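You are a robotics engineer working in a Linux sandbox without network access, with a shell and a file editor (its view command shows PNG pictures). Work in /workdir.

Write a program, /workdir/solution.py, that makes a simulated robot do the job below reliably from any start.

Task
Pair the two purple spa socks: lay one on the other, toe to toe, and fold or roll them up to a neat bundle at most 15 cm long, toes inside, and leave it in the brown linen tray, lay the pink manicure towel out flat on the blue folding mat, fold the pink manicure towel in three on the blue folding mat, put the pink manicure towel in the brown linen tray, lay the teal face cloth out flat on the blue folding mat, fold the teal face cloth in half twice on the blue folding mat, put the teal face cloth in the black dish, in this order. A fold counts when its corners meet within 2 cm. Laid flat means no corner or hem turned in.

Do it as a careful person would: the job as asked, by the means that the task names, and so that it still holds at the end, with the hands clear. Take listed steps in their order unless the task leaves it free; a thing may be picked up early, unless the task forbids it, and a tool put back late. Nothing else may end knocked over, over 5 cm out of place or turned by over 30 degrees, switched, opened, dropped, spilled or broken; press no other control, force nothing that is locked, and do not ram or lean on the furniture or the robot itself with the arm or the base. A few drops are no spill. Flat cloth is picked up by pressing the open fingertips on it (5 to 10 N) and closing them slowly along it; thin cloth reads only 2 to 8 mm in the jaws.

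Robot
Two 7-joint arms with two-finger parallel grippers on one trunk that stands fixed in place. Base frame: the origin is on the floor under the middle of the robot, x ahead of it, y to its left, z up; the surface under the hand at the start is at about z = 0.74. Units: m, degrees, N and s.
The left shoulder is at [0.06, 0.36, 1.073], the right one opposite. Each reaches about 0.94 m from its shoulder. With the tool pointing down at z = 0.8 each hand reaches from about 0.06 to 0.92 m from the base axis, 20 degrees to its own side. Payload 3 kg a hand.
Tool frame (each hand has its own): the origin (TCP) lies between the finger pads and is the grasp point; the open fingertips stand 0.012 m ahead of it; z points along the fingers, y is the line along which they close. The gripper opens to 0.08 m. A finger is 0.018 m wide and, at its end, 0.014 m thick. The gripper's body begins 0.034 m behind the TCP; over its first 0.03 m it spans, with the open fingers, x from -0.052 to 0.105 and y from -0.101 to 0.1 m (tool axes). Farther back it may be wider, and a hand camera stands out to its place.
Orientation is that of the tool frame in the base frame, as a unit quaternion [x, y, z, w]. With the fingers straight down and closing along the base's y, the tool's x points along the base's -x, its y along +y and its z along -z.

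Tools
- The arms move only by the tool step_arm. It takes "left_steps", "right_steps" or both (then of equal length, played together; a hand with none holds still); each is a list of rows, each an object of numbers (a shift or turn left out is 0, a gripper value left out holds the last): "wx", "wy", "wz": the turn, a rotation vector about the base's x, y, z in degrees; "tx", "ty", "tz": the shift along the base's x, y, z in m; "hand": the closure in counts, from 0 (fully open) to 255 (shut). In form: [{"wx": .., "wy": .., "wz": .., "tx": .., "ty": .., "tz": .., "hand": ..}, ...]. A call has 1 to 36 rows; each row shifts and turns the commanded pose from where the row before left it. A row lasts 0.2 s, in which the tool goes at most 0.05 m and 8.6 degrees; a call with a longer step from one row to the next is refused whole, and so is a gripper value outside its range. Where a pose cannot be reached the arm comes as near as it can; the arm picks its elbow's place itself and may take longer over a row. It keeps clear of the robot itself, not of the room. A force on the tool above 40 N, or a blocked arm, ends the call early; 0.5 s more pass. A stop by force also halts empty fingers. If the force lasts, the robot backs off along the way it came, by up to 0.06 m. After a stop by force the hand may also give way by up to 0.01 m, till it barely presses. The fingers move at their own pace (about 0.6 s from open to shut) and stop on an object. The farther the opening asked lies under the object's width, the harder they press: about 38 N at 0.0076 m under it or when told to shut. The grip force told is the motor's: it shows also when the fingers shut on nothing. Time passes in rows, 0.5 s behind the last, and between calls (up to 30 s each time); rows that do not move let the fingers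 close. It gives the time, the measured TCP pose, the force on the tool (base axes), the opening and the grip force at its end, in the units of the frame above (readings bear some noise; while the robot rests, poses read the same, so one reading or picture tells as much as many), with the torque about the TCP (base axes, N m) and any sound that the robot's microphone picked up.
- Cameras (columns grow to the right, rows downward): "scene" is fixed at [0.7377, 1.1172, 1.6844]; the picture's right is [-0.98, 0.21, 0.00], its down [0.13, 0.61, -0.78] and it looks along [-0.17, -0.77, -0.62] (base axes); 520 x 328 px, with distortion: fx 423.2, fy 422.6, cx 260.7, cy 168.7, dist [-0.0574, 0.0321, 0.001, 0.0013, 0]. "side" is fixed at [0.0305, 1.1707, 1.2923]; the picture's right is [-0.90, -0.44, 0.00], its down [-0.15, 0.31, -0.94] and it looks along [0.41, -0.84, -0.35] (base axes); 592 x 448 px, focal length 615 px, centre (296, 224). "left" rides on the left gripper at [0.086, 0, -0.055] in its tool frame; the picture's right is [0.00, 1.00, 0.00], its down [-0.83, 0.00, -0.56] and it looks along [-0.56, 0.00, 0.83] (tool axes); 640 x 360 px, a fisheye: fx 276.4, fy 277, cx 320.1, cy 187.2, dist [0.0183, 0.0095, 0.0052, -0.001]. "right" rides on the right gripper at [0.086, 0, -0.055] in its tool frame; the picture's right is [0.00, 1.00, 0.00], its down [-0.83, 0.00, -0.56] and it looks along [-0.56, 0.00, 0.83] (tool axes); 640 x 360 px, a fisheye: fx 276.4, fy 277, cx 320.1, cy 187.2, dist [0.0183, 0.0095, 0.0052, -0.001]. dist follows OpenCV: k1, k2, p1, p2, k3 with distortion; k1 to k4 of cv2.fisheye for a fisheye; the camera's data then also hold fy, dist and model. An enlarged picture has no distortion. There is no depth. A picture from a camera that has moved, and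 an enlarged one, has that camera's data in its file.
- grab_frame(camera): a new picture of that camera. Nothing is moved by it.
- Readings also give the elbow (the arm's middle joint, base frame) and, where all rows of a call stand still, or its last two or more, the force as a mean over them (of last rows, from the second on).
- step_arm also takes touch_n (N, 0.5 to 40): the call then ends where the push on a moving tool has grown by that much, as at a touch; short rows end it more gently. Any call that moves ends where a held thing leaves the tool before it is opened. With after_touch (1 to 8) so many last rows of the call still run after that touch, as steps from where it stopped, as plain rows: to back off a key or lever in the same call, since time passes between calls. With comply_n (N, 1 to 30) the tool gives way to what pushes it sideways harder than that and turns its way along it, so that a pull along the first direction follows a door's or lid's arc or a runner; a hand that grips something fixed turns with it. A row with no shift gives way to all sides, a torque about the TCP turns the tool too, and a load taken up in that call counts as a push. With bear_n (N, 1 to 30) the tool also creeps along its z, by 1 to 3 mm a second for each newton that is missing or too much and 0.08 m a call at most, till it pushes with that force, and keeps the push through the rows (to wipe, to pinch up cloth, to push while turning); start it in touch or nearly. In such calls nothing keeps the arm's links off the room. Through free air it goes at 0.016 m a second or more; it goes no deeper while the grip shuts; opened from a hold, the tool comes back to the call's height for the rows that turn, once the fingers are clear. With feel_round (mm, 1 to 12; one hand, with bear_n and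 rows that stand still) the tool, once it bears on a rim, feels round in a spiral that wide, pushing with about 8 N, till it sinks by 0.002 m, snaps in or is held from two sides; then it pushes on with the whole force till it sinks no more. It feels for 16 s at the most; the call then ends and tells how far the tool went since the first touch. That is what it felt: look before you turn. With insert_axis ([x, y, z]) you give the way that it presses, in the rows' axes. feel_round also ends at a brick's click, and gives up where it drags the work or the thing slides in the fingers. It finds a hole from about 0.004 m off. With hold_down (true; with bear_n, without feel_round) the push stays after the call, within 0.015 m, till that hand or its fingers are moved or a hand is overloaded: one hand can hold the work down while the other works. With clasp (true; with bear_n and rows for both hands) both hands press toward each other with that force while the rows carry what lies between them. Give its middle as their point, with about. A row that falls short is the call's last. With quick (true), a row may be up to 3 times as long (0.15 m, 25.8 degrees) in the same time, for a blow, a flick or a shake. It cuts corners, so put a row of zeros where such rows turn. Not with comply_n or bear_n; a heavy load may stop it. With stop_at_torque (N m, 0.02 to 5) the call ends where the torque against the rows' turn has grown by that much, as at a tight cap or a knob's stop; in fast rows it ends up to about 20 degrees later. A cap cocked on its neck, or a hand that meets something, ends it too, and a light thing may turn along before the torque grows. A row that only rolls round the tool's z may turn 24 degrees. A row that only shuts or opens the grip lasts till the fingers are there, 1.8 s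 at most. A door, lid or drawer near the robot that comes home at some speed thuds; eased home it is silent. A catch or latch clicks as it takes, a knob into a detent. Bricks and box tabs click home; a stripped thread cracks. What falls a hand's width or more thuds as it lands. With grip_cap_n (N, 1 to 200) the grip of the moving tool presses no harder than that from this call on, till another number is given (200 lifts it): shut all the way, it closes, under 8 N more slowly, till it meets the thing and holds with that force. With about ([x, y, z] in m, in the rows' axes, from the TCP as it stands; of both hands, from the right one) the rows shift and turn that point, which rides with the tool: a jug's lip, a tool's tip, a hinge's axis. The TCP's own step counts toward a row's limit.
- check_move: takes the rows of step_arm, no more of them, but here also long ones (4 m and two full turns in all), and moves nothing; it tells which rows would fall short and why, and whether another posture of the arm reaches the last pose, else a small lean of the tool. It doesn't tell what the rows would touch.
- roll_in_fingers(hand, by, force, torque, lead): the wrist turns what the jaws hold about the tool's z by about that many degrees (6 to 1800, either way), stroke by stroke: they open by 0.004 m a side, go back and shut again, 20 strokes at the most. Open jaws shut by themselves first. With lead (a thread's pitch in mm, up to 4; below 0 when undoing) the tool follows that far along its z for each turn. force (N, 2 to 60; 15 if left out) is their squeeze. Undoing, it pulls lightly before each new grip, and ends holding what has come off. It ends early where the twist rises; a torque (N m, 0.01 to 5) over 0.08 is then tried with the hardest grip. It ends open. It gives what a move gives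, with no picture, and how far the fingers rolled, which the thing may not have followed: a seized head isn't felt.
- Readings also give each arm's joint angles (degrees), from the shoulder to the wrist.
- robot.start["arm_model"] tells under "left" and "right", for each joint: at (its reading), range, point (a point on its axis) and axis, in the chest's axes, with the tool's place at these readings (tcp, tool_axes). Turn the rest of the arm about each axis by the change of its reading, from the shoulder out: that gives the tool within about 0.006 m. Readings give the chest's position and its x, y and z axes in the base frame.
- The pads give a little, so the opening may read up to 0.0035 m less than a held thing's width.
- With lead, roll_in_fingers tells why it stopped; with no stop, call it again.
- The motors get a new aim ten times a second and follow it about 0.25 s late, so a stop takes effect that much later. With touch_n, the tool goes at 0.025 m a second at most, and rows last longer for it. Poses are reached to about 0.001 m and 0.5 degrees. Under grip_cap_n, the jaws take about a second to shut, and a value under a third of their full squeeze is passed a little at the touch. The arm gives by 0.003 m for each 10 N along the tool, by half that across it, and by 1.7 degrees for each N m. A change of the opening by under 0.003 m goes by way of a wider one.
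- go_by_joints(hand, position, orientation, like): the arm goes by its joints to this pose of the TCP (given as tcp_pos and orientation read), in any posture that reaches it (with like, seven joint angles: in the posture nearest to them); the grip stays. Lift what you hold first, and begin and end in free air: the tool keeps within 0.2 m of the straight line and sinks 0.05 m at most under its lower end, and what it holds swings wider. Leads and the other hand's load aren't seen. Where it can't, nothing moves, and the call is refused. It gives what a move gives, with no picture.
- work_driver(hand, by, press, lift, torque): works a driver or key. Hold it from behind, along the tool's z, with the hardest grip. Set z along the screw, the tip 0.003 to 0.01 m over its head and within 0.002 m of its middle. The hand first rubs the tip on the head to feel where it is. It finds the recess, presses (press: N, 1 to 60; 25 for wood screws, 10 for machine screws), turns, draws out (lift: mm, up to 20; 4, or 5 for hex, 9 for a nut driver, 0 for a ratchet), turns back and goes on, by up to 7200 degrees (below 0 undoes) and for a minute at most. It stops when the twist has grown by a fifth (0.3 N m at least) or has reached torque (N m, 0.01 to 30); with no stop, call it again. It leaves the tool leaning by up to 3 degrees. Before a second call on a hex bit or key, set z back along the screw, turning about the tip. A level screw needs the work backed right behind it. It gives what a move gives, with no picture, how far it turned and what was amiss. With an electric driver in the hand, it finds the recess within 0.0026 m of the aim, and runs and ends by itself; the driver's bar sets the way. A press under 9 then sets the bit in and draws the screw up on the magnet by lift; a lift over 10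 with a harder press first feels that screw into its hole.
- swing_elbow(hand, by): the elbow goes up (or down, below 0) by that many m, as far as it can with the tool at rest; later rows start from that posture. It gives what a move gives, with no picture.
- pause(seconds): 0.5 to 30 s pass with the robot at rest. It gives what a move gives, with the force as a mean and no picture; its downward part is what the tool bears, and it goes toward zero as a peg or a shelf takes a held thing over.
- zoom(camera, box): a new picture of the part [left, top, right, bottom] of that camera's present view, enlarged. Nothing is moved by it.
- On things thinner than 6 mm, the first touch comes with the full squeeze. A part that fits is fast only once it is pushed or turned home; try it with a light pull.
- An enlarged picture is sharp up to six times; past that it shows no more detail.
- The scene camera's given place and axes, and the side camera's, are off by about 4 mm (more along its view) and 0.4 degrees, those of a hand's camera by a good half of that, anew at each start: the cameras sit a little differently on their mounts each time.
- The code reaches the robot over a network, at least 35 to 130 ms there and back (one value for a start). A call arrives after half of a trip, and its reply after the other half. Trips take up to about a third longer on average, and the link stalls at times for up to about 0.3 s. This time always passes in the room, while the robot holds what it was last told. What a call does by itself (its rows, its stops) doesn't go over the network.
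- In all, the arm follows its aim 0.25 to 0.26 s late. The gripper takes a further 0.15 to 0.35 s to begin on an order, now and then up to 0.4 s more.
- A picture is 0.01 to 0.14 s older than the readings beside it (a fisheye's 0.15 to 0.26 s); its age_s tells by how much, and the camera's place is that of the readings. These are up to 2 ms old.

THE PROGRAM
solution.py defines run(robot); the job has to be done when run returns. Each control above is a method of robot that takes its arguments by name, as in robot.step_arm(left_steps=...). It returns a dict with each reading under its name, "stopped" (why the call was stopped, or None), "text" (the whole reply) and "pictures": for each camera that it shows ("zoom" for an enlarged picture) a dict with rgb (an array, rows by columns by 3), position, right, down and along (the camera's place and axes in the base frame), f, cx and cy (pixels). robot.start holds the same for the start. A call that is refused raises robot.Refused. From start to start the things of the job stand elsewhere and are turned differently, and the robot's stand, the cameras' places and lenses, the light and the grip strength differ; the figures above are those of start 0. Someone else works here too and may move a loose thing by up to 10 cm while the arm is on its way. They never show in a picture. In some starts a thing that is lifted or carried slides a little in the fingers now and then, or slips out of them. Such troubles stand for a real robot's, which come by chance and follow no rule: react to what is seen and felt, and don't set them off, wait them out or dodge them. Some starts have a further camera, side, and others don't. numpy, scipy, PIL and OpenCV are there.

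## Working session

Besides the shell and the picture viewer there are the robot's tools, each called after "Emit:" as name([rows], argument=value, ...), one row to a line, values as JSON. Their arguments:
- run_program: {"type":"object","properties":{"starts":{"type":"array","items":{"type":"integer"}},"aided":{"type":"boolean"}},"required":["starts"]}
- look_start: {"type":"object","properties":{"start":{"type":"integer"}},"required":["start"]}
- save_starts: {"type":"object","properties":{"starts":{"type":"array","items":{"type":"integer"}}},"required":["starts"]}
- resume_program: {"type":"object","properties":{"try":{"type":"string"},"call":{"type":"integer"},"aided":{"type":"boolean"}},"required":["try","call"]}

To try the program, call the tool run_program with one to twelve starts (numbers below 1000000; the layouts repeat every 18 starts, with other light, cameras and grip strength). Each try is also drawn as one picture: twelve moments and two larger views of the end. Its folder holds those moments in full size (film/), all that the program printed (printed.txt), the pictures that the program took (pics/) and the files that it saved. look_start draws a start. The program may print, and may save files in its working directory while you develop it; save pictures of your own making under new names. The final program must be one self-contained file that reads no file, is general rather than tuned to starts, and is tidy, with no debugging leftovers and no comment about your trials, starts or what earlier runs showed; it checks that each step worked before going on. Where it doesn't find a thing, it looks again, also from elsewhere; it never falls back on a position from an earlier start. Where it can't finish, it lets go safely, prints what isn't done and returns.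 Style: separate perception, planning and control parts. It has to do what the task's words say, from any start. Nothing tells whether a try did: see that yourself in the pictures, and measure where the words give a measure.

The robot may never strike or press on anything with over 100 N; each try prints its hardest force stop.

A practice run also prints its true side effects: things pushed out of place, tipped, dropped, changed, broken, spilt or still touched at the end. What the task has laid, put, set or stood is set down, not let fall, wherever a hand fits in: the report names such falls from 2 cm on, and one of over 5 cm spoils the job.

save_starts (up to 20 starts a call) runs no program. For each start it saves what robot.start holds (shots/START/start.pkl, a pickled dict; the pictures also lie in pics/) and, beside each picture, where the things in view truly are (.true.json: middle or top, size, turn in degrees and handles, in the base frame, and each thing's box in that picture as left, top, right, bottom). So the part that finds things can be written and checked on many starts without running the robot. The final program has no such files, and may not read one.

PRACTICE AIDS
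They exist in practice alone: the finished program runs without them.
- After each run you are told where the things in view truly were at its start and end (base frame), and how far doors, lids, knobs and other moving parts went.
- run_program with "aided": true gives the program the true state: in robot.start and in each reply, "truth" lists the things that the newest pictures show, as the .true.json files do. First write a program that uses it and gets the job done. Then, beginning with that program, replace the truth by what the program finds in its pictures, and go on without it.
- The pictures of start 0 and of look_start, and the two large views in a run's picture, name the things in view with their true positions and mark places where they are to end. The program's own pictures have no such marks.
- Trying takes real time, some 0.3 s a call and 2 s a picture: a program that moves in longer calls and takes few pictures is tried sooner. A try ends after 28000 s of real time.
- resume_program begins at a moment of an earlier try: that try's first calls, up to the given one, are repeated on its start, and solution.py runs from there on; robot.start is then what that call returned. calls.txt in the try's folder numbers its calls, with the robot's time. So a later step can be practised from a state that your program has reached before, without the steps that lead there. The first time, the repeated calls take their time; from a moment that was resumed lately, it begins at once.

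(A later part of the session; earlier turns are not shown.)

Emit:
run_program(starts=[0,1,2,3,4,7,8,9,12,13,16,17], aided=true)

```text
start 0: the program ran to its end; ended at 438 s after 255 calls; force stops 0; side effects: none; picture: runs/011_start0/film.png
truly, at the start (base frame, m): brown linen tray top [0.469, -0.494, 0.744], turned 6.0 degrees; purple spa sock middle [0.521, 0.444, 0.743]; purple spa sock middle [0.52, 0.319, 0.743]; pink manicure towel middle [0.761, 0.143, 0.763]; blue folding mat top [0.48, -0.03, 0.743], turned -90.0 degrees; teal face cloth middle [0.805, -0.108, 0.759]; black dish top [0.798, -0.37, 0.744], turned 60.0 degrees; brown linen tray middle [0.469, -0.494, 0.755], turned 6.0 degrees; black dish middle [0.798, -0.37, 0.752], turned 60.0 degrees
truly, at the end (base frame, m): brown linen tray top [0.469, -0.494, 0.744], turned 6.0 degrees; purple spa sock middle [0.622, 0.349, 0.758]; purple spa sock middle [0.64, 0.339, 0.764]; pink manicure towel middle [0.409, -0.475, 0.755]; blue folding mat top [0.48, -0.03, 0.743], turned -90.0 degrees; teal face cloth middle [0.805, -0.108, 0.759]; black dish top [0.798, -0.37, 0.744], turned 60.0 degrees; brown linen tray middle [0.469, -0.494, 0.755], turned 6.0 degrees

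start 1: the program ran to its end; ended at 389 s after 223 calls; force stops 0; side effects: none; picture: runs/011_start1/film.png
truly, at the start (base frame, m): brown linen tray top [0.425, -0.445, 0.744], turned -90.0 degrees; purple spa sock middle [0.471, 0.444, 0.743]; purple spa sock middle [0.469, 0.319, 0.743]; pink manicure towel middle [0.711, 0.144, 0.763]; blue folding mat top [0.43, -0.03, 0.743], turned -90.0 degrees; teal face cloth middle [0.704, -0.082, 0.758]; black dish top [0.79, -0.332, 0.744], turned 136.0 degrees; black dish middle [0.79, -0.332, 0.752], turned 136.0 degrees; brown linen tray middle [0.425, -0.445, 0.755], turned -90.0 degrees
truly, at the end (base frame, m): brown linen tray top [0.425, -0.445, 0.744], turned -90.0 degrees; purple spa sock middle [0.628, 0.363, 0.758]; purple spa sock middle [0.632, 0.362, 0.758]; pink manicure towel middle [0.711, 0.143, 0.762]; blue folding mat top [0.43, -0.03, 0.743], turned -90.0 degrees; teal face cloth middle [0.779, -0.326, 0.759]; black dish top [0.79, -0.332, 0.744], turned 137.0 degrees; brown linen tray middle [0.425, -0.445, 0.755], turned -90.0 degrees

start 2: the program ran to its end; ended at 467 s after 268 calls; force stops 0; side effects: none; picture: runs/011_start2/film.png
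truly, at the start (base frame, m): brown linen tray top [0.457, -0.391, 0.744], turned -179.0 degrees; purple spa sock middle [0.521, 0.494, 0.743]; purple spa sock middle [0.519, 0.369, 0.743]; pink manicure towel middle [0.818, 0.236, 0.762]; blue folding mat top [0.48, 0.02, 0.743], turned -90.0 degrees; teal face cloth middle [0.793, -0.073, 0.757]; black dish top [0.815, -0.354, 0.744], turned -90.0 degrees; brown linen tray middle [0.457, -0.391, 0.755], turned -179.0 degrees
truly, at the end (base frame, m): brown linen tray top [0.457, -0.396, 0.744], turned -179.0 degrees; purple spa sock middle [0.644, 0.405, 0.755]; purple spa sock middle [0.647, 0.401, 0.756]; pink manicure towel middle [0.514, -0.376, 0.757]; blue folding mat top [0.48, 0.02, 0.743], turned -90.0 degrees; teal face cloth middle [0.793, -0.073, 0.757]; black dish top [0.815, -0.354, 0.744], turned -90.0 degrees; brown linen tray middle [0.457, -0.396, 0.755], turned -179.0 degrees

start 3: the program ran to its end; ended at 368 s after 196 calls; force stops 0; side effects: none; picture: runs/011_start3/film.png
truly, at the start (base frame, m): brown linen tray top [0.425, -0.545, 0.744], turned -90.0 degrees; purple spa sock middle [0.471, 0.344, 0.743]; purple spa sock middle [0.469, 0.219, 0.743]; pink manicure towel middle [0.711, 0.044, 0.763]; blue folding mat top [0.43, -0.13, 0.743], turned -90.0 degrees; teal face cloth middle [0.718, -0.185, 0.757]; black dish top [0.782, -0.42, 0.744], turned 93.0 degrees; brown linen tray middle [0.425, -0.545, 0.755], turned -90.0 degrees; black dish middle [0.782, -0.42, 0.752], turned 93.0 degrees
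truly, at the end (base frame, m): brown linen tray top [0.425, -0.545, 0.744], turned -90.0 degrees; purple spa sock middle [0.592, 0.245, 0.756]; purple spa sock middle [0.591, 0.249, 0.756]; pink manicure towel middle [0.711, 0.044, 0.763]; blue folding mat top [0.43, -0.13, 0.743], turned -90.0 degrees; teal face cloth middle [0.761, -0.419, 0.762]; black dish top [0.782, -0.42, 0.744], turned 93.0 degrees; brown linen tray middle [0.425, -0.545, 0.755], turned -90.0 degrees

start 4: the program ran to its end; ended at 516 s after 278 calls; force stops 0; side effects: none; picture: runs/011_start4/film.png
truly, at the start (base frame, m): brown linen tray top [0.425, -0.445, 0.744], turned -90.0 degrees; purple spa sock middle [0.471, 0.444, 0.743]; purple spa sock middle [0.47, 0.319, 0.743]; pink manicure towel middle [0.711, 0.143, 0.763]; blue folding mat top [0.43, -0.03, 0.743], turned -90.0 degrees; teal face cloth middle [0.725, -0.109, 0.759]; black dish top [0.751, -0.37, 0.744], turned -158.0 degrees; brown linen tray middle [0.425, -0.445, 0.755], turned -90.0 degrees
truly, at the end (base frame, m): brown linen tray top [0.425, -0.445, 0.744], turned -90.0 degrees; purple spa sock middle [0.593, 0.337, 0.759]; purple spa sock middle [0.591, 0.344, 0.758]; pink manicure towel middle [0.366, -0.433, 0.756]; blue folding mat top [0.43, -0.03, 0.743], turned -90.0 degrees; teal face cloth middle [0.724, -0.108, 0.759]; black dish top [0.751, -0.37, 0.744], turned -158.0 degrees; brown linen tray middle [0.425, -0.445, 0.755], turned -90.0 degrees

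start 7: the program ran to its end; ended at 350 s after 212 calls; force stops 0; side effects: none; picture: runs/011_start7/film.png
truly, at the start (base frame, m): brown linen tray top [0.432, -0.414, 0.744], turned -180.0 degrees; purple spa sock middle [0.521, 0.494, 0.743]; purple spa sock middle [0.519, 0.369, 0.743]; pink manicure towel middle [0.761, 0.194, 0.763]; blue folding mat top [0.48, 0.02, 0.743], turned -90.0 degrees; teal face cloth middle [0.754, -0.056, 0.757]; black dish top [0.804, -0.343, 0.744], turned 165.0 degrees; black dish middle [0.804, -0.343, 0.752], turned 165.0 degrees; brown linen tray middle [0.432, -0.414, 0.755], turned -180.0 degrees
truly, at the end (base frame, m): brown linen tray top [0.432, -0.414, 0.744], turned -180.0 degrees; purple spa sock middle [0.51, 0.407, 0.749]; purple spa sock middle [0.521, 0.364, 0.743]; pink manicure towel middle [0.761, 0.193, 0.762]; blue folding mat top [0.48, 0.02, 0.743], turned -90.0 degrees; teal face cloth middle [0.797, -0.337, 0.758]; black dish top [0.804, -0.343, 0.744], turned 165.0 degrees; brown linen tray middle [0.432, -0.414, 0.755], turned -180.0 degrees

start 8: the program ran to its end; ended at 389 s after 222 calls; force stops 0; side effects: none; picture: runs/011_start8/film.png
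truly, at the start (base frame, m): brown linen tray top [0.425, -0.395, 0.744], turned -90.0 degrees; purple spa sock middle [0.471, 0.494, 0.743]; purple spa sock middle [0.47, 0.369, 0.743]; pink manicure towel middle [0.712, 0.193, 0.763]; blue folding mat top [0.43, 0.02, 0.743], turned -90.0 degrees; teal face cloth middle [0.718, -0.036, 0.757]; black dish top [0.754, -0.255, 0.744], turned 102.0 degrees; black dish middle [0.754, -0.255, 0.752], turned 102.0 degrees; brown linen tray middle [0.425, -0.395, 0.755], turned -90.0 degrees
truly, at the end (base frame, m): brown linen tray top [0.425, -0.395, 0.744], turned -90.0 degrees; purple spa sock middle [0.601, 0.398, 0.76]; purple spa sock middle [0.606, 0.398, 0.76]; pink manicure towel middle [0.478, -0.381, 0.755]; blue folding mat top [0.43, 0.02, 0.743], turned -90.0 degrees; teal face cloth middle [0.718, -0.035, 0.757]; black dish top [0.754, -0.255, 0.744], turned 102.0 degrees; brown linen tray middle [0.425, -0.395, 0.755], turned -90.0 degrees

start 9: the program ran to its end; ended at 300 s after 170 calls; force stops 0; side effects: none; picture: runs/011_start9/film.png
truly, at the start (base frame, m): brown linen tray top [0.425, -0.445, 0.744], turned -90.0 degrees; purple spa sock middle [0.471, 0.444, 0.743]; purple spa sock middle [0.47, 0.319, 0.743]; pink manicure towel middle [0.773, 0.175, 0.762]; blue folding mat top [0.43, -0.03, 0.743], turned -90.0 degrees; teal face cloth middle [0.775, -0.064, 0.757]; black dish top [0.725, -0.402, 0.744], turned 14.0 degrees; brown linen tray middle [0.425, -0.445, 0.755], turned -90.0 degrees
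truly, at the end (base frame, m): brown linen tray top [0.425, -0.445, 0.744], turned -90.0 degrees; purple spa sock middle [0.47, 0.33, 0.743]; purple spa sock middle [0.468, 0.264, 0.746]; pink manicure towel middle [0.773, 0.175, 0.762]; blue folding mat top [0.43, -0.03, 0.743], turned -90.0 degrees; teal face cloth middle [0.719, -0.401, 0.759]; black dish top [0.725, -0.402, 0.744], turned 14.0 degrees; brown linen tray middle [0.425, -0.445, 0.755], turned -90.0 degrees

start 12: the program ran to its end; ended at 341 s after 193 calls; force stops 2, the hardest at 46 N; side effects: none; picture: runs/011_start12/film.png
truly, at the start (base frame, m): brown linen tray top [0.425, -0.495, 0.744], turned -90.0 degrees; purple spa sock middle [0.471, 0.394, 0.743]; purple spa sock middle [0.469, 0.269, 0.743]; pink manicure towel middle [0.77, 0.108, 0.763]; blue folding mat top [0.43, -0.08, 0.743], turned -90.0 degrees; teal face cloth middle [0.763, -0.182, 0.757]; black dish top [0.756, -0.463, 0.744], turned -158.0 degrees; brown linen tray middle [0.425, -0.495, 0.755], turned -90.0 degrees; black dish middle [0.756, -0.463, 0.752], turned -158.0 degrees
truly, at the end (base frame, m): brown linen tray top [0.424, -0.495, 0.744], turned -90.0 degrees; purple spa sock middle [0.573, 0.301, 0.758]; purple spa sock middle [0.589, 0.289, 0.764]; pink manicure towel middle [0.429, -0.45, 0.754]; blue folding mat top [0.43, -0.08, 0.743], turned -90.0 degrees; teal face cloth middle [0.763, -0.182, 0.757]; black dish top [0.756, -0.463, 0.744], turned -158.0 degrees; brown linen tray middle [0.424, -0.495, 0.755], turned -90.0 degrees

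start 13: the program ran to its end; ended at 389 s after 233 calls; force stops 2, the hardest at 40 N; side effects: none; picture: runs/011_start13/film.png
truly, at the start (base frame, m): brown linen tray top [0.481, -0.552, 0.744], turned -92.0 degrees; purple spa sock middle [0.521, 0.394, 0.743]; purple spa sock middle [0.52, 0.269, 0.743]; pink manicure towel middle [0.761, 0.093, 0.763]; blue folding mat top [0.48, -0.08, 0.743], turned -90.0 degrees; teal face cloth middle [0.771, -0.164, 0.757]; black dish top [0.843, -0.431, 0.744], turned -9.0 degrees; brown linen tray middle [0.481, -0.552, 0.755], turned -92.0 degrees; black dish middle [0.843, -0.431, 0.752], turned -9.0 degrees
truly, at the end (base frame, m): brown linen tray top [0.481, -0.552, 0.744], turned -92.0 degrees; purple spa sock middle [0.621, 0.299, 0.757]; purple spa sock middle [0.644, 0.287, 0.76]; pink manicure towel middle [0.762, 0.093, 0.762]; blue folding mat top [0.48, -0.08, 0.743], turned -90.0 degrees; teal face cloth middle [0.944, -0.432, 0.77]; black dish top [0.843, -0.431, 0.744], turned -9.0 degrees; brown linen tray middle [0.481, -0.552, 0.755], turned -92.0 degrees

start 16: the program ran to its end; ended at 410 s after 242 calls; force stops 0; side effects: none; picture: runs/011_start16/film.png
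truly, at the start (base frame, m): brown linen tray top [0.475, -0.495, 0.744], turned -90.0 degrees; purple spa sock middle [0.521, 0.394, 0.743]; purple spa sock middle [0.52, 0.269, 0.743]; pink manicure towel middle [0.761, 0.093, 0.763]; blue folding mat top [0.48, -0.08, 0.743], turned -90.0 degrees; teal face cloth middle [0.768, -0.136, 0.757]; black dish top [0.778, -0.363, 0.744], turned 98.0 degrees; brown linen tray middle [0.475, -0.495, 0.755], turned -90.0 degrees; black dish middle [0.778, -0.363, 0.752], turned 98.0 degrees
truly, at the end (base frame, m): brown linen tray top [0.475, -0.495, 0.744], turned -90.0 degrees; purple spa sock middle [0.642, 0.292, 0.757]; purple spa sock middle [0.639, 0.299, 0.757]; pink manicure towel middle [0.461, -0.435, 0.755]; blue folding mat top [0.48, -0.08, 0.743], turned -90.0 degrees; teal face cloth middle [0.768, -0.136, 0.757]; black dish top [0.778, -0.363, 0.744], turned 98.0 degrees; brown linen tray middle [0.475, -0.495, 0.755], turned -90.0 degrees

start 17: the program ran to its end; ended at 471 s after 277 calls; force stops 0; side effects: none; picture: runs/011_start17/film.png
truly, at the start (base frame, m): brown linen tray top [0.425, -0.495, 0.744], turned -90.0 degrees; purple spa sock middle [0.471, 0.394, 0.743]; purple spa sock middle [0.47, 0.269, 0.743]; pink manicure towel middle [0.758, 0.119, 0.761]; blue folding mat top [0.43, -0.08, 0.743], turned -90.0 degrees; teal face cloth middle [0.72, -0.129, 0.756]; black dish top [0.739, -0.41, 0.744], turned -70.0 degrees; brown linen tray middle [0.425, -0.495, 0.755], turned -90.0 degrees; black dish middle [0.739, -0.41, 0.752], turned -70.0 degrees
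truly, at the end (base frame, m): brown linen tray top [0.425, -0.495, 0.744], turned -90.0 degrees; purple spa sock middle [0.603, 0.291, 0.758]; purple spa sock middle [0.599, 0.3, 0.757]; pink manicure towel middle [0.758, 0.119, 0.761]; blue folding mat top [0.43, -0.08, 0.743], turned -90.0 degrees; teal face cloth middle [0.761, -0.384, 0.76]; black dish top [0.739, -0.41, 0.744], turned -70.0 degrees; brown linen tray middle [0.425, -0.495, 0.755], turned -90.0 degrees
```

```bash
cd /workdir; python3 dev/rows.py 235 '011*' 'step1|hang|pair|half|bundle\.' 8; for s in 0 1 2 4 7 8 9 13 3 12 17 16; do echo "== $s $(tail -1 runs/011_start$s/log.txt | cut -d' ' -f1)"; sed -n '/SOCKS/,$p' runs/011_start$s/log.txt | grep -v "pic \|toe \|folded\|step1" | cut -d' ' -f2- | cut -c1-150 | sed "s/pinch {'left': ([0-9.]*, \([0-9.]*\).*/p\1/" | tr '\n' ';'; echo; done
```

```text
(1074, 1880, 3)
== 0 [437|2598s]
SOCKS {'how': 'one', 'h1': 0.15, 'o1': 0.07, 'h': 0.15, 'over': 0.07};p0.0037;p0.0042;pair 1.109906695938529;p0.0049;half -0.029196518301414086 0.19843140615502555;p0.0073;bundle 0.12291217978418974 0.11719262866090234 [0.757  0.7927 0.8103];
== 1 [389|2496s]
SOCKS {'how': 'one', 'h1': 0.15, 'o1': 0.12, 'h': 0.15, 'over': 0.12};p0.0039;p0.0033;pair 1.0105368076320662;p0.0052;half -0.03197287779910412 0.18939951543356487;p0.0085;bundle 0.14701302604151312 0.10035651067105189 [0.7453 0.7774 0.7859];
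== 2 [467|2839s]
SOCKS {'how': 'one', 'h1': 0.22, 'o1': 0.07, 'h': 0.22, 'over': 0.07};p0.006;p0.0042;pair 1.0383309935493044;p0.0055;half -0.027976053843338906 0.1905716167921503;p0.0054;bundle 0.16941232953983987 0.10643410484556644 [0.7495 0.7712 0.7814];
== 4 [515|3026s]
SOCKS {'how': 'one', 'h1': 0.22, 'o1': 0.12, 'h': 0.22, 'over': 0.12};p0.005;p0.0033;pair 1.0368260391154651;p0.0055;half -0.032450924130007094 0.18973176154506116;p0.0091;bundle 0.12454318445692693 0.09755348812204873 [0.7478 0.7782 0.7963];
== 7 [350|1856s]
SOCKS {'how': 'one', 'h1': 0.035, 'o1': 0, 'h': 0.035, 'over': 0};p0.0029;p0.0026;pair 1.3435123930493076;
== 8 [388|2480s]
SOCKS {'how': 'one', 'h1': 0.05, 'o1': 0, 'h': 0.22, 'over': 0.1};p0.0033;p0.0026;pair 0.9939633527432021;p0.0045;half -0.01402610189490247 0.2025416223398227;p0.0084;bundle 0.1265383640437903 0.08661270966537153 [0.7446 0.774  0.7925];
== 9 [300|1463s]
SOCKS {'how': 'slide', 'h1': 0, 'o1': 0, 'h': 0, 'over': 0};pair 1.6361912861673666;
== 13 [388|2207s]
SOCKS {'how': 'one', 'h1': 0.09, 'o1': 0.08, 'h': 0.09, 'over': 0.08};p0.0052;p0.0024;pair 1.10344404736879;p0.0045;half -0.023469557201675387 0.20264345644792933;p0.0083;bundle 0.13260605762279576 0.13008365791493942 [0.7487 0.7783 0.7944];
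== 3 [367|2417s]
SOCKS {'how': 'two', 'h1': 0.18, 'o1': 0.1, 'h': 0.13, 'over': 0.1};two {'right': (array([ 0.3159,  0.3652,  0.761 , 66.5843, 15.    , -3.    ]), 0.6455769447061394), 'left': (array([  0.6266,   0.3871,   0.761 , -58.8;lag {'left': array([-0.009, -0.009,  0.074]), 'right': array([ 0.003, -0.044,  0.06 ])} {'left': (array([  0.63,   0.39,   0.82, -58.85,   0.  ,  -3. ;pinch {'right': (0.7559, 0.0038, 11.1, 6.4), 'left': (0.7543, 0.0037, 19.7, 5.2)};follow True;pair 1.0427966027798607;p0.0074;half -0.021691311800405674 0.19535552970043077;p0.0062;bundle 0.1280247494517831 0.09436630940680142 [0.7548 0.7735 0.7922];
== 12 [340|2317s]
SOCKS {'how': 'two', 'h1': 0.18, 'o1': 0.1, 'h': 0.13, 'over': 0.06};two {'right': (array([ 0.3133,  0.4143,  0.761 , 66.982 , 15.    , -3.    ]), 0.6904525957112996), 'left': (array([  0.6247,   0.4384,   0.761 , -58.2;check right hand would fall short: row 8 (row 8: the arm would meet the other arm; short by 0.057 m and 3.0 degrees; another posture of the arm reache;p0.0031;p0.0038;pair 1.0882144278520878;p0.0058;half -0.02767555307346061 0.1988482750275464;p0.007;bundle 0.1257255283751127 0.11727017893923279 [0.7488 0.7853 0.8049];
== 17 [470|2541s]
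SOCKS {'how': 'two', 'h1': 0.18, 'o1': 0.1, 'h': 0.1, 'over': 0.1};two {'right': (array([ 0.3185,  0.4132,  0.761 , 66.1549, 15.    , -3.    ]), 0.691188418856093), 'left': (array([  0.6251,   0.434 ,   0.761 , -58.73;pinch {'right': (0.7559, 0.0038, 8.9, 6.7), 'left': (0.7542, 0.0048, 4.7, 6.5)};follow True;pair 1.1273744214720967;p0.0053;half -0.009609997497692471 0.20257186881224637;p0.0081;bundle 0.1188970367117946 0.1057990735055143 [0.7476 0.7725 0.7847];
== 16 [409|2571s]
SOCKS {'how': 'two', 'h1': 0.18, 'o1': 0.1, 'h': 0.16, 'over': 0.1};two {'right': (array([ 0.3623,  0.4175,  0.761 , 66.5818, 20.9957, -2.7728]), 0.6948088737666043), 'left': (array([  0.6732,   0.4391,   0.761 , -58.7;pinch {'right': (0.7564, 0.0032, 27.7, 8.7), 'left': (0.7542, 0.0039, 18.7, 4.7)};follow True;pair 1.0669025129831655;p0.005;half -0.03225044674358469 0.19301727411177105;p0.0097;bundle 0.11499998168945395 0.10179999847412124 [0.754  0.7758 0.7924];
```

View /workdir/v/a.png

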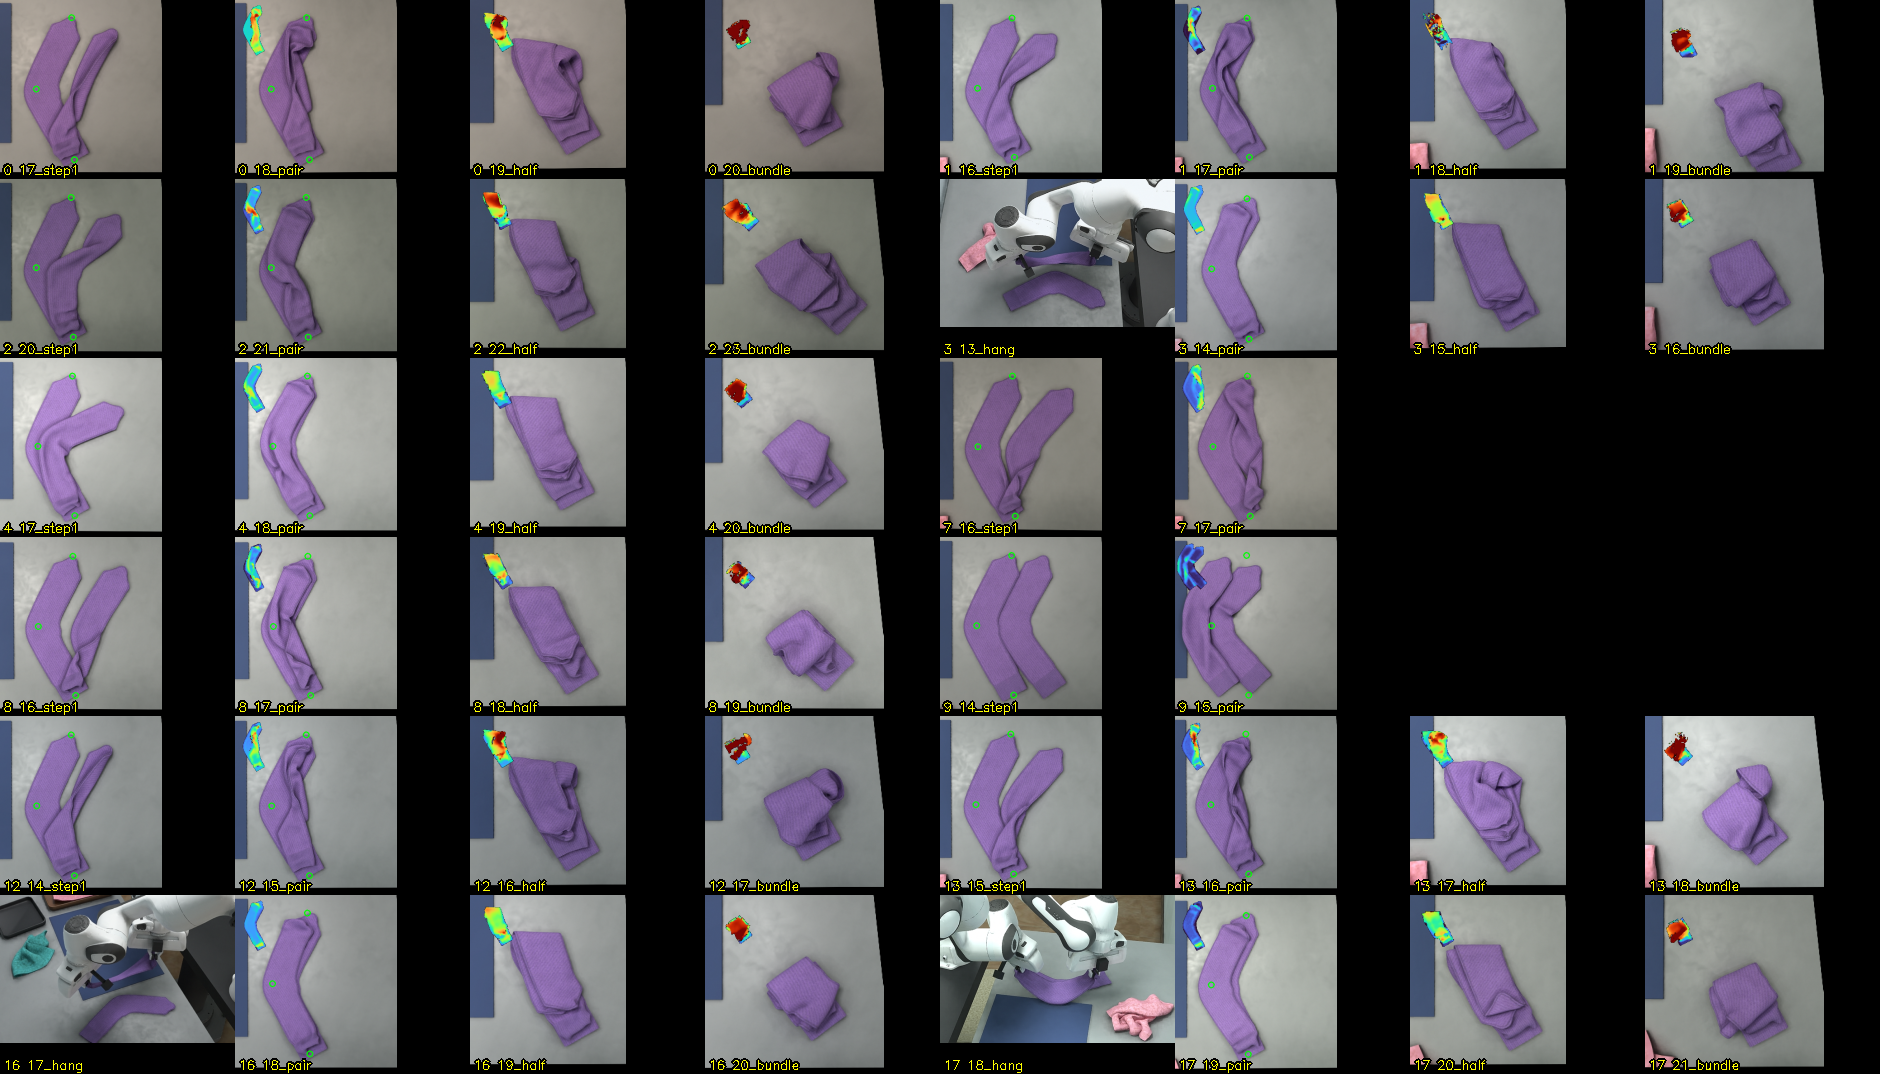

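```bash
cd /workdir && python3 - <<'E'
import re
for s in [0,2,4,8,12,16,1,3,7,9,13,17]:
    t=open('runs/011_start%d/log.txt'%s).read().split('SOCKS')[0].splitlines()
    print('==',s,t[-1])
    line=''
    for l in t[1:]:
        w=l.split(' ',1)
        if len(w)<2: continue
        b=w[1]
        if b.startswith('pic'):
            tag=b.split()[2]
            if re.match('one|two|stroke|flat|end',tag): line+=' > '+tag
        elif b.startswith('pinch'): line+=' p'+'/'.join('%.1f'%(1000*float(x)) for x in re.findall(r"': \([\d.]+, ([\d.]+)",b))
        elif b.startswith('laid'): line+=' '+re.match(r"laid \((.*?)\) (\S+) (\S+)",b).expand(r'\1 y\3').replace("'",'').replace(', ',',')
        elif b.startswith('shape'):
            m=re.match(r'shape \[(.*?)\] stray (\S+) area (\S+) \[(.*)\]',b); a=float(m[3])
            line+=' = %.2f'%a+(' (%s st%.0f h%.0f)'%(' '.join('%.0f'%(1000*float(x)) for x in m[1].split()),1000*float(m[2]),1000*(float(m[4].split()[2])-.743)) if a>0.86 else '')
        elif re.match('lag|stopped|no opt|by j|joints|check',b): line+=' !'+b[:46]
        elif re.match(r'fold |missed|stowed \[',b): line+='\n   '+b.split()[0]+' '+b.split(']',1)[1]
    print(line)
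E
```

```text
== 0 [350|1837s] 
 = 0.27 > one p0.0 = 0.28 > one p6.9 = 0.53 > two17 p4.2/5.2 air,0.035,0 y-180 = 0.75 > two61 p3.7/8.1 air,0.028,18 y-90 = 1.02 (375 257 383 254 st14 h19) > stroke !lag {'left': array([-0.214,  0.057, -0.23 ]),  !check right hand would fall short: row 1, 2, 3 !lag {'right': array([-0.004, -0.003, -0.05 ])} !by joints right [-122.8, 72.5, 125.0, 145.9, - = 1.05 (261 377 261 384 st9 h15) > two92 p8.7/7.9 air,0.018,0 y-90 = 1.04 (259 377 261 383 st8 h19) > stroke = 1.04 (259 381 260 379 st10 h16) > two63 p4.3/4.4 !stopped: stopped in row 5 (right hand): the fo air,0.028,18 y-90 = 1.07 (263 386 264 387 st4 h16) > two86 p3.8/6.6 !stopped: stopped in row 4 (right hand): the fo press,y-90 = 1.06 (262 384 259 385 st5 h20) > stroke = 1.06 (262 380 264 384 st7 h17) > flat p4.0/7.0
   fold  [0.272 0.259 0.261 0.253] 0.007 [0.753 0.758 0.764 0.77 ] p4.5/4.3
   fold  [0.271 0.122 0.274 0.125] 0.0041 [0.758 0.762 0.773 0.775] p8.8
   stowed  [0.268 0.133 0.268 0.115] 0.0022 [0.756 0.762 0.775 0.78 ]
== 2 [383|2211s] 
 = 0.27 > one p6.6 = 0.40 > two12 p4.7/8.1 air,0.035,0 y-180 = 0.44 > two71 !lag {'left': array([ 0.008, -0.001,  0.002]),  p5.1/0.0 = 0.44 > two107 p10.5/0.0 = 0.40 > two72 !lag {'left': array([ 0.003, -0.001,  0.051]),  = 0.40 > one p0.0 = 0.40 > two65 !check left hand would fall short: row 5 (row 5 !no option = 0.40 > one p3.6 = 0.53 > two33 p5.7/6.0 air,0.018,0 y-180 = 0.87 (379 179 372 272 st21 h25) > two73 p4.8/9.4 air,0.035,0 y-90 = 1.00 (258 377 252 371 st6 h19) > stroke = 1.01 (375 256 372 256 st9 h9) > two100 p10.5/11.1 press,y-90 = 0.96 (248 372 236 377 st12 h24) > stroke = 1.02 (259 371 258 376 st7 h8) > flat p7.0/4.8
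   fold  [0.27  0.241 0.255 0.249] 0.0055 [0.747 0.751 0.76  0.765] p7.5/5.3
   fold  [0.122 0.267 0.124 0.276] 0.0047 [0.757 0.762 0.773 0.774] p8.1
   stowed  [0.267 0.124 0.276 0.111] 0.0035 [0.755 0.763 0.777 0.78 ]
== 4 [425|2541s] 
 = 0.25 > one p7.6 = 0.48 > two4 p7.7/9.0 air,0.028,18 y-90 = 0.60 > two32 p4.9/4.6 press,y-90 = 0.53 > two38 p5.6/4.2 air,0.018,0 y-90 = 0.58 > two41 p4.7/4.4 !lag {'left': array([-0.208, -0.   ,  0.155]),  air,0.035,0 y-90 = 0.45 > one p5.1 = 0.61 > two23 p6.6/4.1 !check left hand would fall short: row 5 (row 5 !check right hand would fall short: row 9 (row  press,y-90 = 0.68 > two24 p7.5/4.3 air,0.018,0 y-90 !lag {'left': array([-0.153,  0.046, -0.222]),  !check right hand would fall short: row 1, 2, 3 !lag {'right': array([-0.004, -0.002, -0.039])} !by joints right [38.8, -53.0, -46.6, 148.4, -3 = 0.92 (239 355 239 375 st22 h23) > stroke = 0.96 (247 371 245 369 st9 h24) > two99 p3.9/5.2 !check right hand would fall short: row 3, 4, 5 air,0.028,18 y-180 = 1.00 (253 376 254 373 st4 h12) > flat p6.5/7.6
   fold  [0.255 0.265 0.247 0.25 ] 0.006 [0.744 0.75  0.756 0.765] p8.4/4.9 !lag {'left': array([-0.001, -0.004, -0.034]), 
   fold  [0.126 0.262 0.123 0.27 ] 0.0045 [0.752 0.757 0.768 0.768] p8.0
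   stowed  [0.123 0.261 0.126 0.268] 0.0092 [0.748 0.756 0.768 0.771]
== 8 [304|1725s] 
 = 0.25 > one p0.0 = 0.26 > one p0.0 = 0.26 > one p8.0 = 0.33 > two19 p3.8/7.8 air,0.035,0 y0 = 0.58 > two72 p8.8/7.3 air,0.028,18 y-90 = 0.93 (377 251 322 263 st13 h21) > stroke = 0.93 (372 251 325 262 st8 h17) > two107 p6.2/5.0 air,0.018,0 y-180 = 0.96 (360 247 366 254 st7 h18) > stroke = 0.99 (376 252 374 251 st4 h5) > two97 p4.5/4.7 air,0.028,18 y-180 = 0.98 (248 375 252 366 st5 h15) > flat p6.1/5.2
   fold  [0.261 0.25  0.249 0.25 ] 0.0058 [0.743 0.748 0.753 0.758] p4.9/6.7
   fold  [0.267 0.129 0.268 0.12 ] 0.0047 [0.754 0.757 0.766 0.771] p9.8
   stowed  [0.273 0.13  0.268 0.126] 0.0054 [0.76  0.763 0.775 0.782]
== 12 [253|1424s] 
 = 0.26 > one p8.2 = 0.41 > two36 p8.3/5.5 air,0.018,0 y-180 = 0.96 (236 377 263 362 st22 h21) > stroke = 1.00 (242 379 259 379 st18 h23) > two112 !check left hand would fall short: row 8 (row 8 !no option = 1.00 (242 378 259 379 st18 h20) > two91 !check right hand would fall short: row 5 (row  !no option = 1.00 (242 379 259 379 st18 h22) > two95 !check left hand would fall short: row 7, 8 (ro !no option = 1.00 (242 378 259 379 st18 h22) > two97 p4.7/4.2 air,0.035,0 y-90 !lag {'left': array([-0.   , -0.   , -0.025]),  !lag {'left': array([-0.085, -0.365, -0.235]),  !check right hand would fall short: row 1, 2, 3 !lag {'right': array([-0.051, -0.021, -0.079])} !by joints right [-16.4, -35.5, 0.0, 151.1, 0.0 = 1.01 (259 374 254 376 st6 h14) > flat p6.1/5.7
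   fold  [0.263 0.251 0.251 0.248] 0.0052 [0.747 0.752 0.757 0.762] p5.3/4.7
   fold  [0.118 0.262 0.128 0.282] 0.0041 [0.758 0.762 0.778 0.781] p8.6 !lag {'right': array([-0.048,  0.014, -0.05 ])} !lag {'left': array([-0.001,  0.   ,  0.001]),  !check right hand would fall short: row 1, 2, 3 !lag {'right': array([-0.048,  0.014, -0.08 ])} !by joints right [126.4, -9.0, -155.3, 171.4, - !check right hand would fall short: row 1, 2, 3 !lag {'right': array([-0.043,  0.011, -0.09 ])} !by joints right [122.9, -9.5, -149.3, 170.4, -
   stowed  [0.269 0.125 0.274 0.128] 0.0034 [0.758 0.762 0.774 0.777]
== 16 [338|1864s] 
 = 0.26 > one p6.3 = 0.52 > two20 p10.6/9.1 !check left hand would fall short: row 4 (row 4 air,0.035,0 y0 = 0.85 > two93 p8.4/7.2 !stopped: stopped in row 9 (left hand): the for air,0.028,18 y-90 = 0.99 (262 379 238 370 st14 h28) > stroke = 1.01 (377 255 373 259 st8 h11) > two112 p11.6/9.5 !stopped: stopped in row 5 (right hand): the fo air,0.018,0 y-90 = 0.99 (247 378 249 377 st10 h23) > stroke = 1.01 (255 379 254 375 st8 h14) > two96 p11.6/10.8 !stopped: stopped in row 5 (right hand): the fo air,0.028,18 y-90 = 1.01 (377 258 378 252 st6 h20) > stroke = 1.01 (373 258 377 255 st9 h11) > two87 p10.4/12.4 air,0.018,0 y-90 = 0.95 (240 381 243 362 st19 h23) > stroke = 1.02 (258 376 257 379 st6 h12) > flat p7.7/6.6
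   fold  [0.266 0.249 0.258 0.255] 0.0036 [0.749 0.754 0.76  0.764] p8.4/6.1
   fold  [0.125 0.271 0.138 0.277] 0.0079 [0.76  0.763 0.773 0.78 ] p10.9
   stowed  [0.277 0.145 0.264 0.141] 0.0048 [0.76  0.764 0.775 0.779]
== 1 [300|1562s] 
 = 0.36 > one p6.3 = 0.63 > two22 p4.5/7.1 air,0.018,0 y-90 = 0.64 > two44 p4.3/11.5 air,0.035,0 y-90 = 1.02 (260 261 258 236 st15 h22) > stroke = 1.02 (244 254 257 259 st10 h27) > two98 p6.7/4.5 press,y-90 = 0.98 (242 251 239 258 st14 h19) > stroke = 1.06 (258 256 256 256 st3 h9) > two89 p4.5/4.5 air,0.035,0 y-90 = 1.05 (258 256 252 259 st5 h11) > two103 p4.5/4.3 !stopped: stopped in row 4 (right hand): the fo air,0.028,18 y-90 = 1.06 (258 256 258 258 st4 h8) > flat p8.7/8.4
   fold  [0.267 0.129 0.258 0.128] 0.0047 [0.752 0.754 0.761 0.765] !check left hand would fall short: row 8 (row 8 !no option
   missed  [0.266 0.129 0.259 0.128] 0.0048 [0.751 0.754 0.76  0.766] p8.2
   fold  [0.132 0.131 0.151 0.135] 0.0071 [0.76  0.767 0.778 0.786] p11.8
   stowed  [0.131 0.137 0.159 0.134] 0.0134 [0.76  0.769 0.783 0.786]
== 3 [277|1513s] 
 = 0.38 > one p6.2 = 0.50 > two42 p5.9/5.0 !check right hand would fall short: row 2, 3 (r air,0.035,0 y0 = 0.80 > two97 p7.9/4.2 air,0.028,18 y-90 = 1.01 (243 248 256 257 st6 h16) > two79 p6.1/4.8 !check right hand would fall short: row 3, 4 (r !lag {'left': array([0.002, 0.009, 0.   ]), 'ri press,y0 = 0.98 (243 251 240 256 st6 h19) > stroke = 1.06 (258 255 260 254 st3 h9) > two115 p7.4/11.6 !stopped: stopped in row 4 (left hand): the for !check right hand would fall short: row 3, 4 (r air,0.035,0 y0 = 1.03 (255 245 258 259 st6 h15) > flat !stopped: stopped in row 3 (right hand): the ar !stopped: stopped in row 2 (right hand): the ar p7.2/4.5 !stopped: stopped in row 6 (left hand): the arm
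   fold  [0.182 0.262 0.164 0.254] 0.0047 [0.745 0.75  0.758 0.762] p7.3
   fold  [0.175 0.145 0.176 0.129] 0.0093 [0.752 0.763 0.773 0.782] p7.4
   stowed  [0.168 0.13  0.169 0.139] 0.0094 [0.756 0.775 0.789 0.792]
== 7 [310|1561s] 
 = 0.38 > two10 p6.0/8.0 air,0.035,0 y-90 = 0.56 > two13 p3.8/8.0 air,0.028,18 y-90 = 0.54 > two16 p7.7/7.4 press,y-90 = 0.92 (221 244 255 237 st23 h30) > stroke = 1.03 (250 259 248 259 st4 h7) > two104 p6.7/4.2 !stopped: stopped in row 4 (left hand): the for air,0.035,0 y-90 = 1.06 (253 258 259 260 st4 h13) > two102 p4.6/6.8 air,0.028,18 y-90 = 1.06 (255 260 258 256 st4 h15) > two104 p3.9/4.1 press,y-90 = 1.03 (260 256 250 249 st8 h19) > stroke = 1.07 (256 260 259 260 st3 h10) > flat p4.7/8.1 !lag {'left': array([-0.002,  0.014, -0.052]), 
   fold  [0.13  0.267 0.131 0.261] 0.0046 [0.751 0.753 0.76  0.767] !check left hand would fall short: row 4 (row 4 !no option
   missed  [0.132 0.272 0.132 0.266] 0.005 [0.759 0.761 0.768 0.773] p8.1
   fold  [0.135 0.133 0.164 0.136] 0.0084 [0.76  0.773 0.783 0.791] p11.4
   stowed  [0.139 0.144 0.154 0.142] 0.0134 [0.768 0.775 0.785 0.79 ]
== 9 [269|1305s] 
 = 0.39 > one p8.5 = 0.69 > two27 p6.3/6.1 press,y-90 = 0.99 (234 248 260 258 st13 h24) > stroke = 1.03 (257 245 248 266 st8 h20) > two85 p8.6/5.2 !stopped: stopped in row 4 (right hand): the fo air,0.035,0 y-90 = 1.06 (259 258 257 258 st4 h10) > two106 p8.3/4.7 !stopped: stopped in row 5 (left hand): the for air,0.028,18 y-90 = 1.05 (254 255 259 258 st4 h10) > two88 p11.6/8.8 press,y-90 = 0.99 (249 240 256 245 st11 h22) > stroke = 1.06 (258 255 258 259 st2 h5) > flat p4.7/4.2
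   fold  [0.131 0.27  0.133 0.257] 0.0029 [0.749 0.751 0.76  0.763] p8.4
   fold  [0.135 0.132 0.134 0.151] 0.0045 [0.759 0.766 0.775 0.804] p10.7
   stowed  [0.133 0.132 0.13  0.149] 0.0098 [0.762 0.768 0.782 0.789]
== 13 [306|1422s] 
 = 0.37 > one p3.8 !stopped: stopped in row 13 (right hand): the h = 0.29 > one p10.9 = 0.40 > one p5.7 = 0.71 > two70 p4.3/3.9 air,0.028,18 y-90 = 1.05 (256 254 257 256 st4 h14) > two105 p8.1/7.0 press,y-90 = 1.00 (245 250 257 246 st8 h15) > stroke = 1.06 (255 259 256 259 st3 h7) > two98 p8.3/3.3 !stopped: stopped in row 4 (left hand): the for air,0.035,0 y-90 = 1.04 (256 257 254 254 st5 h15) > two88 p4.2/4.1 !stopped: stopped in row 2 (left hand): the arm !stopped: stopped in row 1 (left hand): the arm !check left hand would fall short: row 7 (row 7 !check left hand would fall short: row 7 (row 7 !check left hand would fall short: row 1 (row 1 !stopped: stopped in row 1 (left hand): the arm !stopped: stopped in row 1 (left hand): the arm air,0.028,18 y-180 !stopped: stopped in row 1 (left hand): the arm = 1.06 (255 259 257 257 st4 h8) > flat p4.6/5.7 !lag {'left': array([-0.001,  0.019, -0.054]), 
   fold  [0.128 0.267 0.13  0.258] 0.0027 [0.751 0.754 0.764 0.77 ] p7.7/10.4 !lag {'left': array([ 0.026,  0.003, -0.056]), 
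   fold  [0.135 0.138 0.127 0.156] 0.0089 [0.755 0.768 0.778 0.781] p8.4 !stopped: stopped in row 27 (right hand): the f !stopped: stopped in row 2 (right hand): the fo
   stowed  [0.131 0.136 0.121 0.173] 0.0171 [0.749 0.78  0.803 0.804]
== 17 [398|1904s] 
 = 0.40 > one p5.2 = 0.47 > two24 p4.8/7.3 air,0.035,0 y-90 = 0.60 > two79 p8.0/5.8 !lag {'left': array([ 0.021, -0.025, -0.067]),  !lag {'left': array([-0.028, -0.005, -0.04 ]),  !lag {'left': array([ 0.196, -0.003,  0.147]),  air,0.028,18 y-90 !lag {'left': array([-0.001, -0.   ,  0.   ]),  !lag {'left': array([ 0.119, -0.389, -0.088]),  !check right hand would fall short: row 1, 2, 3 !by joints right [-122.5, 72.8, 125.1, 145.9, - = 0.45 > two29 p3.6/7.0 !check right hand would fall short: row 3, 4, 5 press,y-180 = 0.50 > two64 p6.5/7.7 air,0.018,0 y-90 = 0.76 > two98 p5.2/7.9 !stopped: stopped in row 8 (left hand): the for air,0.035,0 y-90 = 1.04 (261 246 260 256 st6 h20) > stroke !lag {'left': array([-0.001,  0.   , -0.013]),  = 1.07 (260 259 255 259 st5 h24) > two98 p10.2/11.2 press,y-90 = 0.97 (260 241 251 230 st15 h29) > stroke = 1.05 (258 257 258 251 st4 h18) > two83 p6.1/6.6 air,0.035,0 y-90 = 1.04 (258 256 257 247 st6 h19) > stroke = 1.06 (259 260 256 257 st5 h8) > flat p4.9/9.1 !lag {'left': array([-0.   ,  0.021, -0.054]), 
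   fold  [0.133 0.269 0.133 0.258] 0.0024 [0.754 0.756 0.764 0.767] p8.1
   fold  [0.136 0.142 0.132 0.155] 0.0128 [0.761 0.768 0.79  0.797] p6.7
   stowed  [0.189 0.195 0.189 0.195] 1.0 [0.753 0.774 0.792 0.796]
```

```bash
cd /workdir && python3 dev/rows.py 310 '011*start[0248],011*start1[26]' 'flat|end|fold|carried|stowed' 6
```

```text
(1416, 1860, 3)
```

View /workdir/v/a.png

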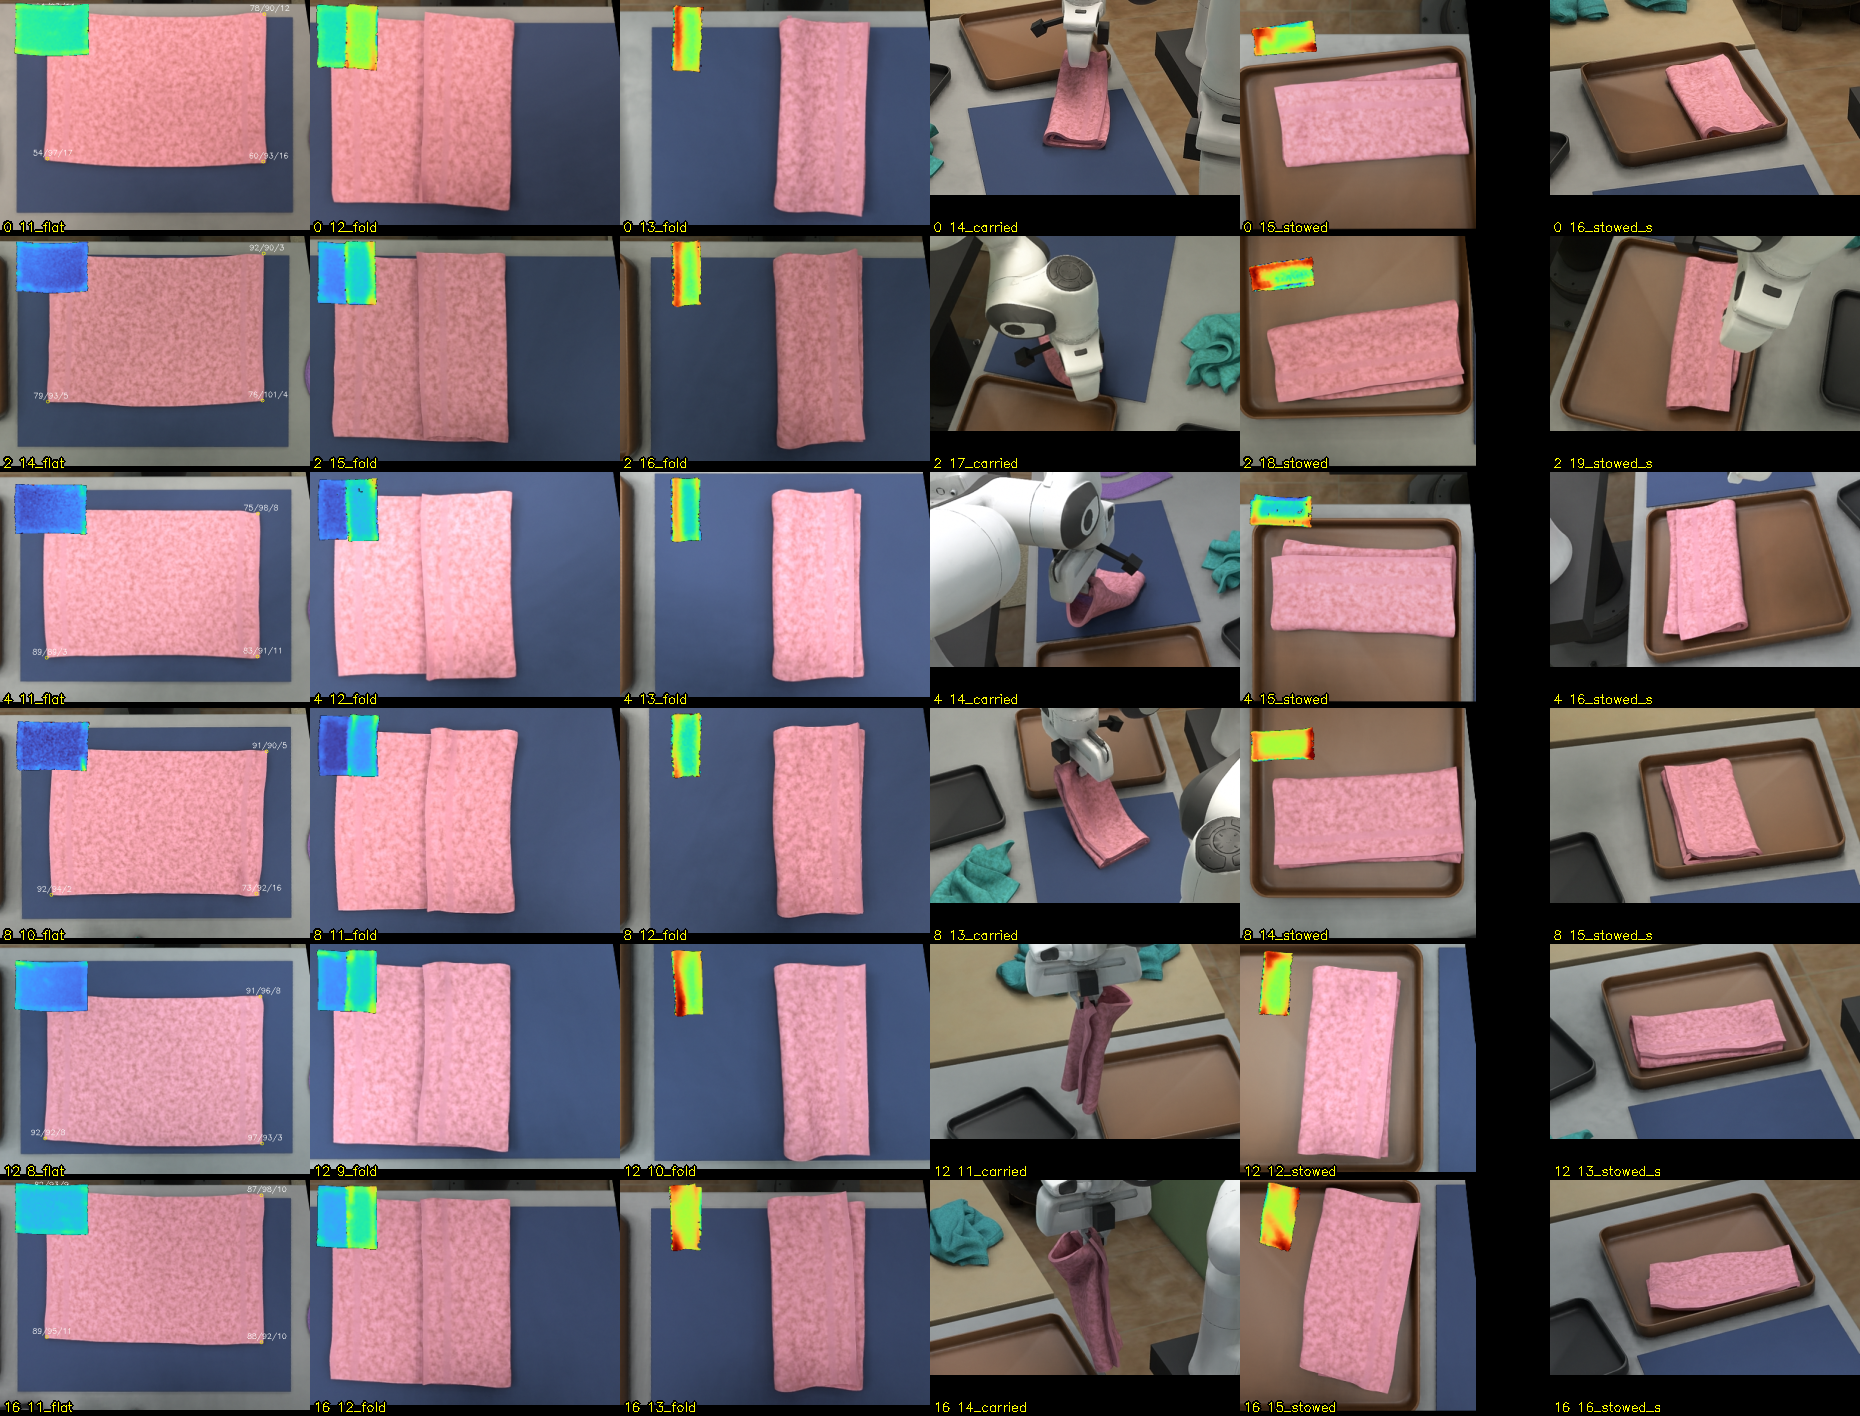

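```bash
cd /workdir && python3 dev/rows.py 290 '011*start[1379],011*start1[37]' 'flat|end|fold|carried|stowed' 6
```

```text
(1326, 1740, 3)
```

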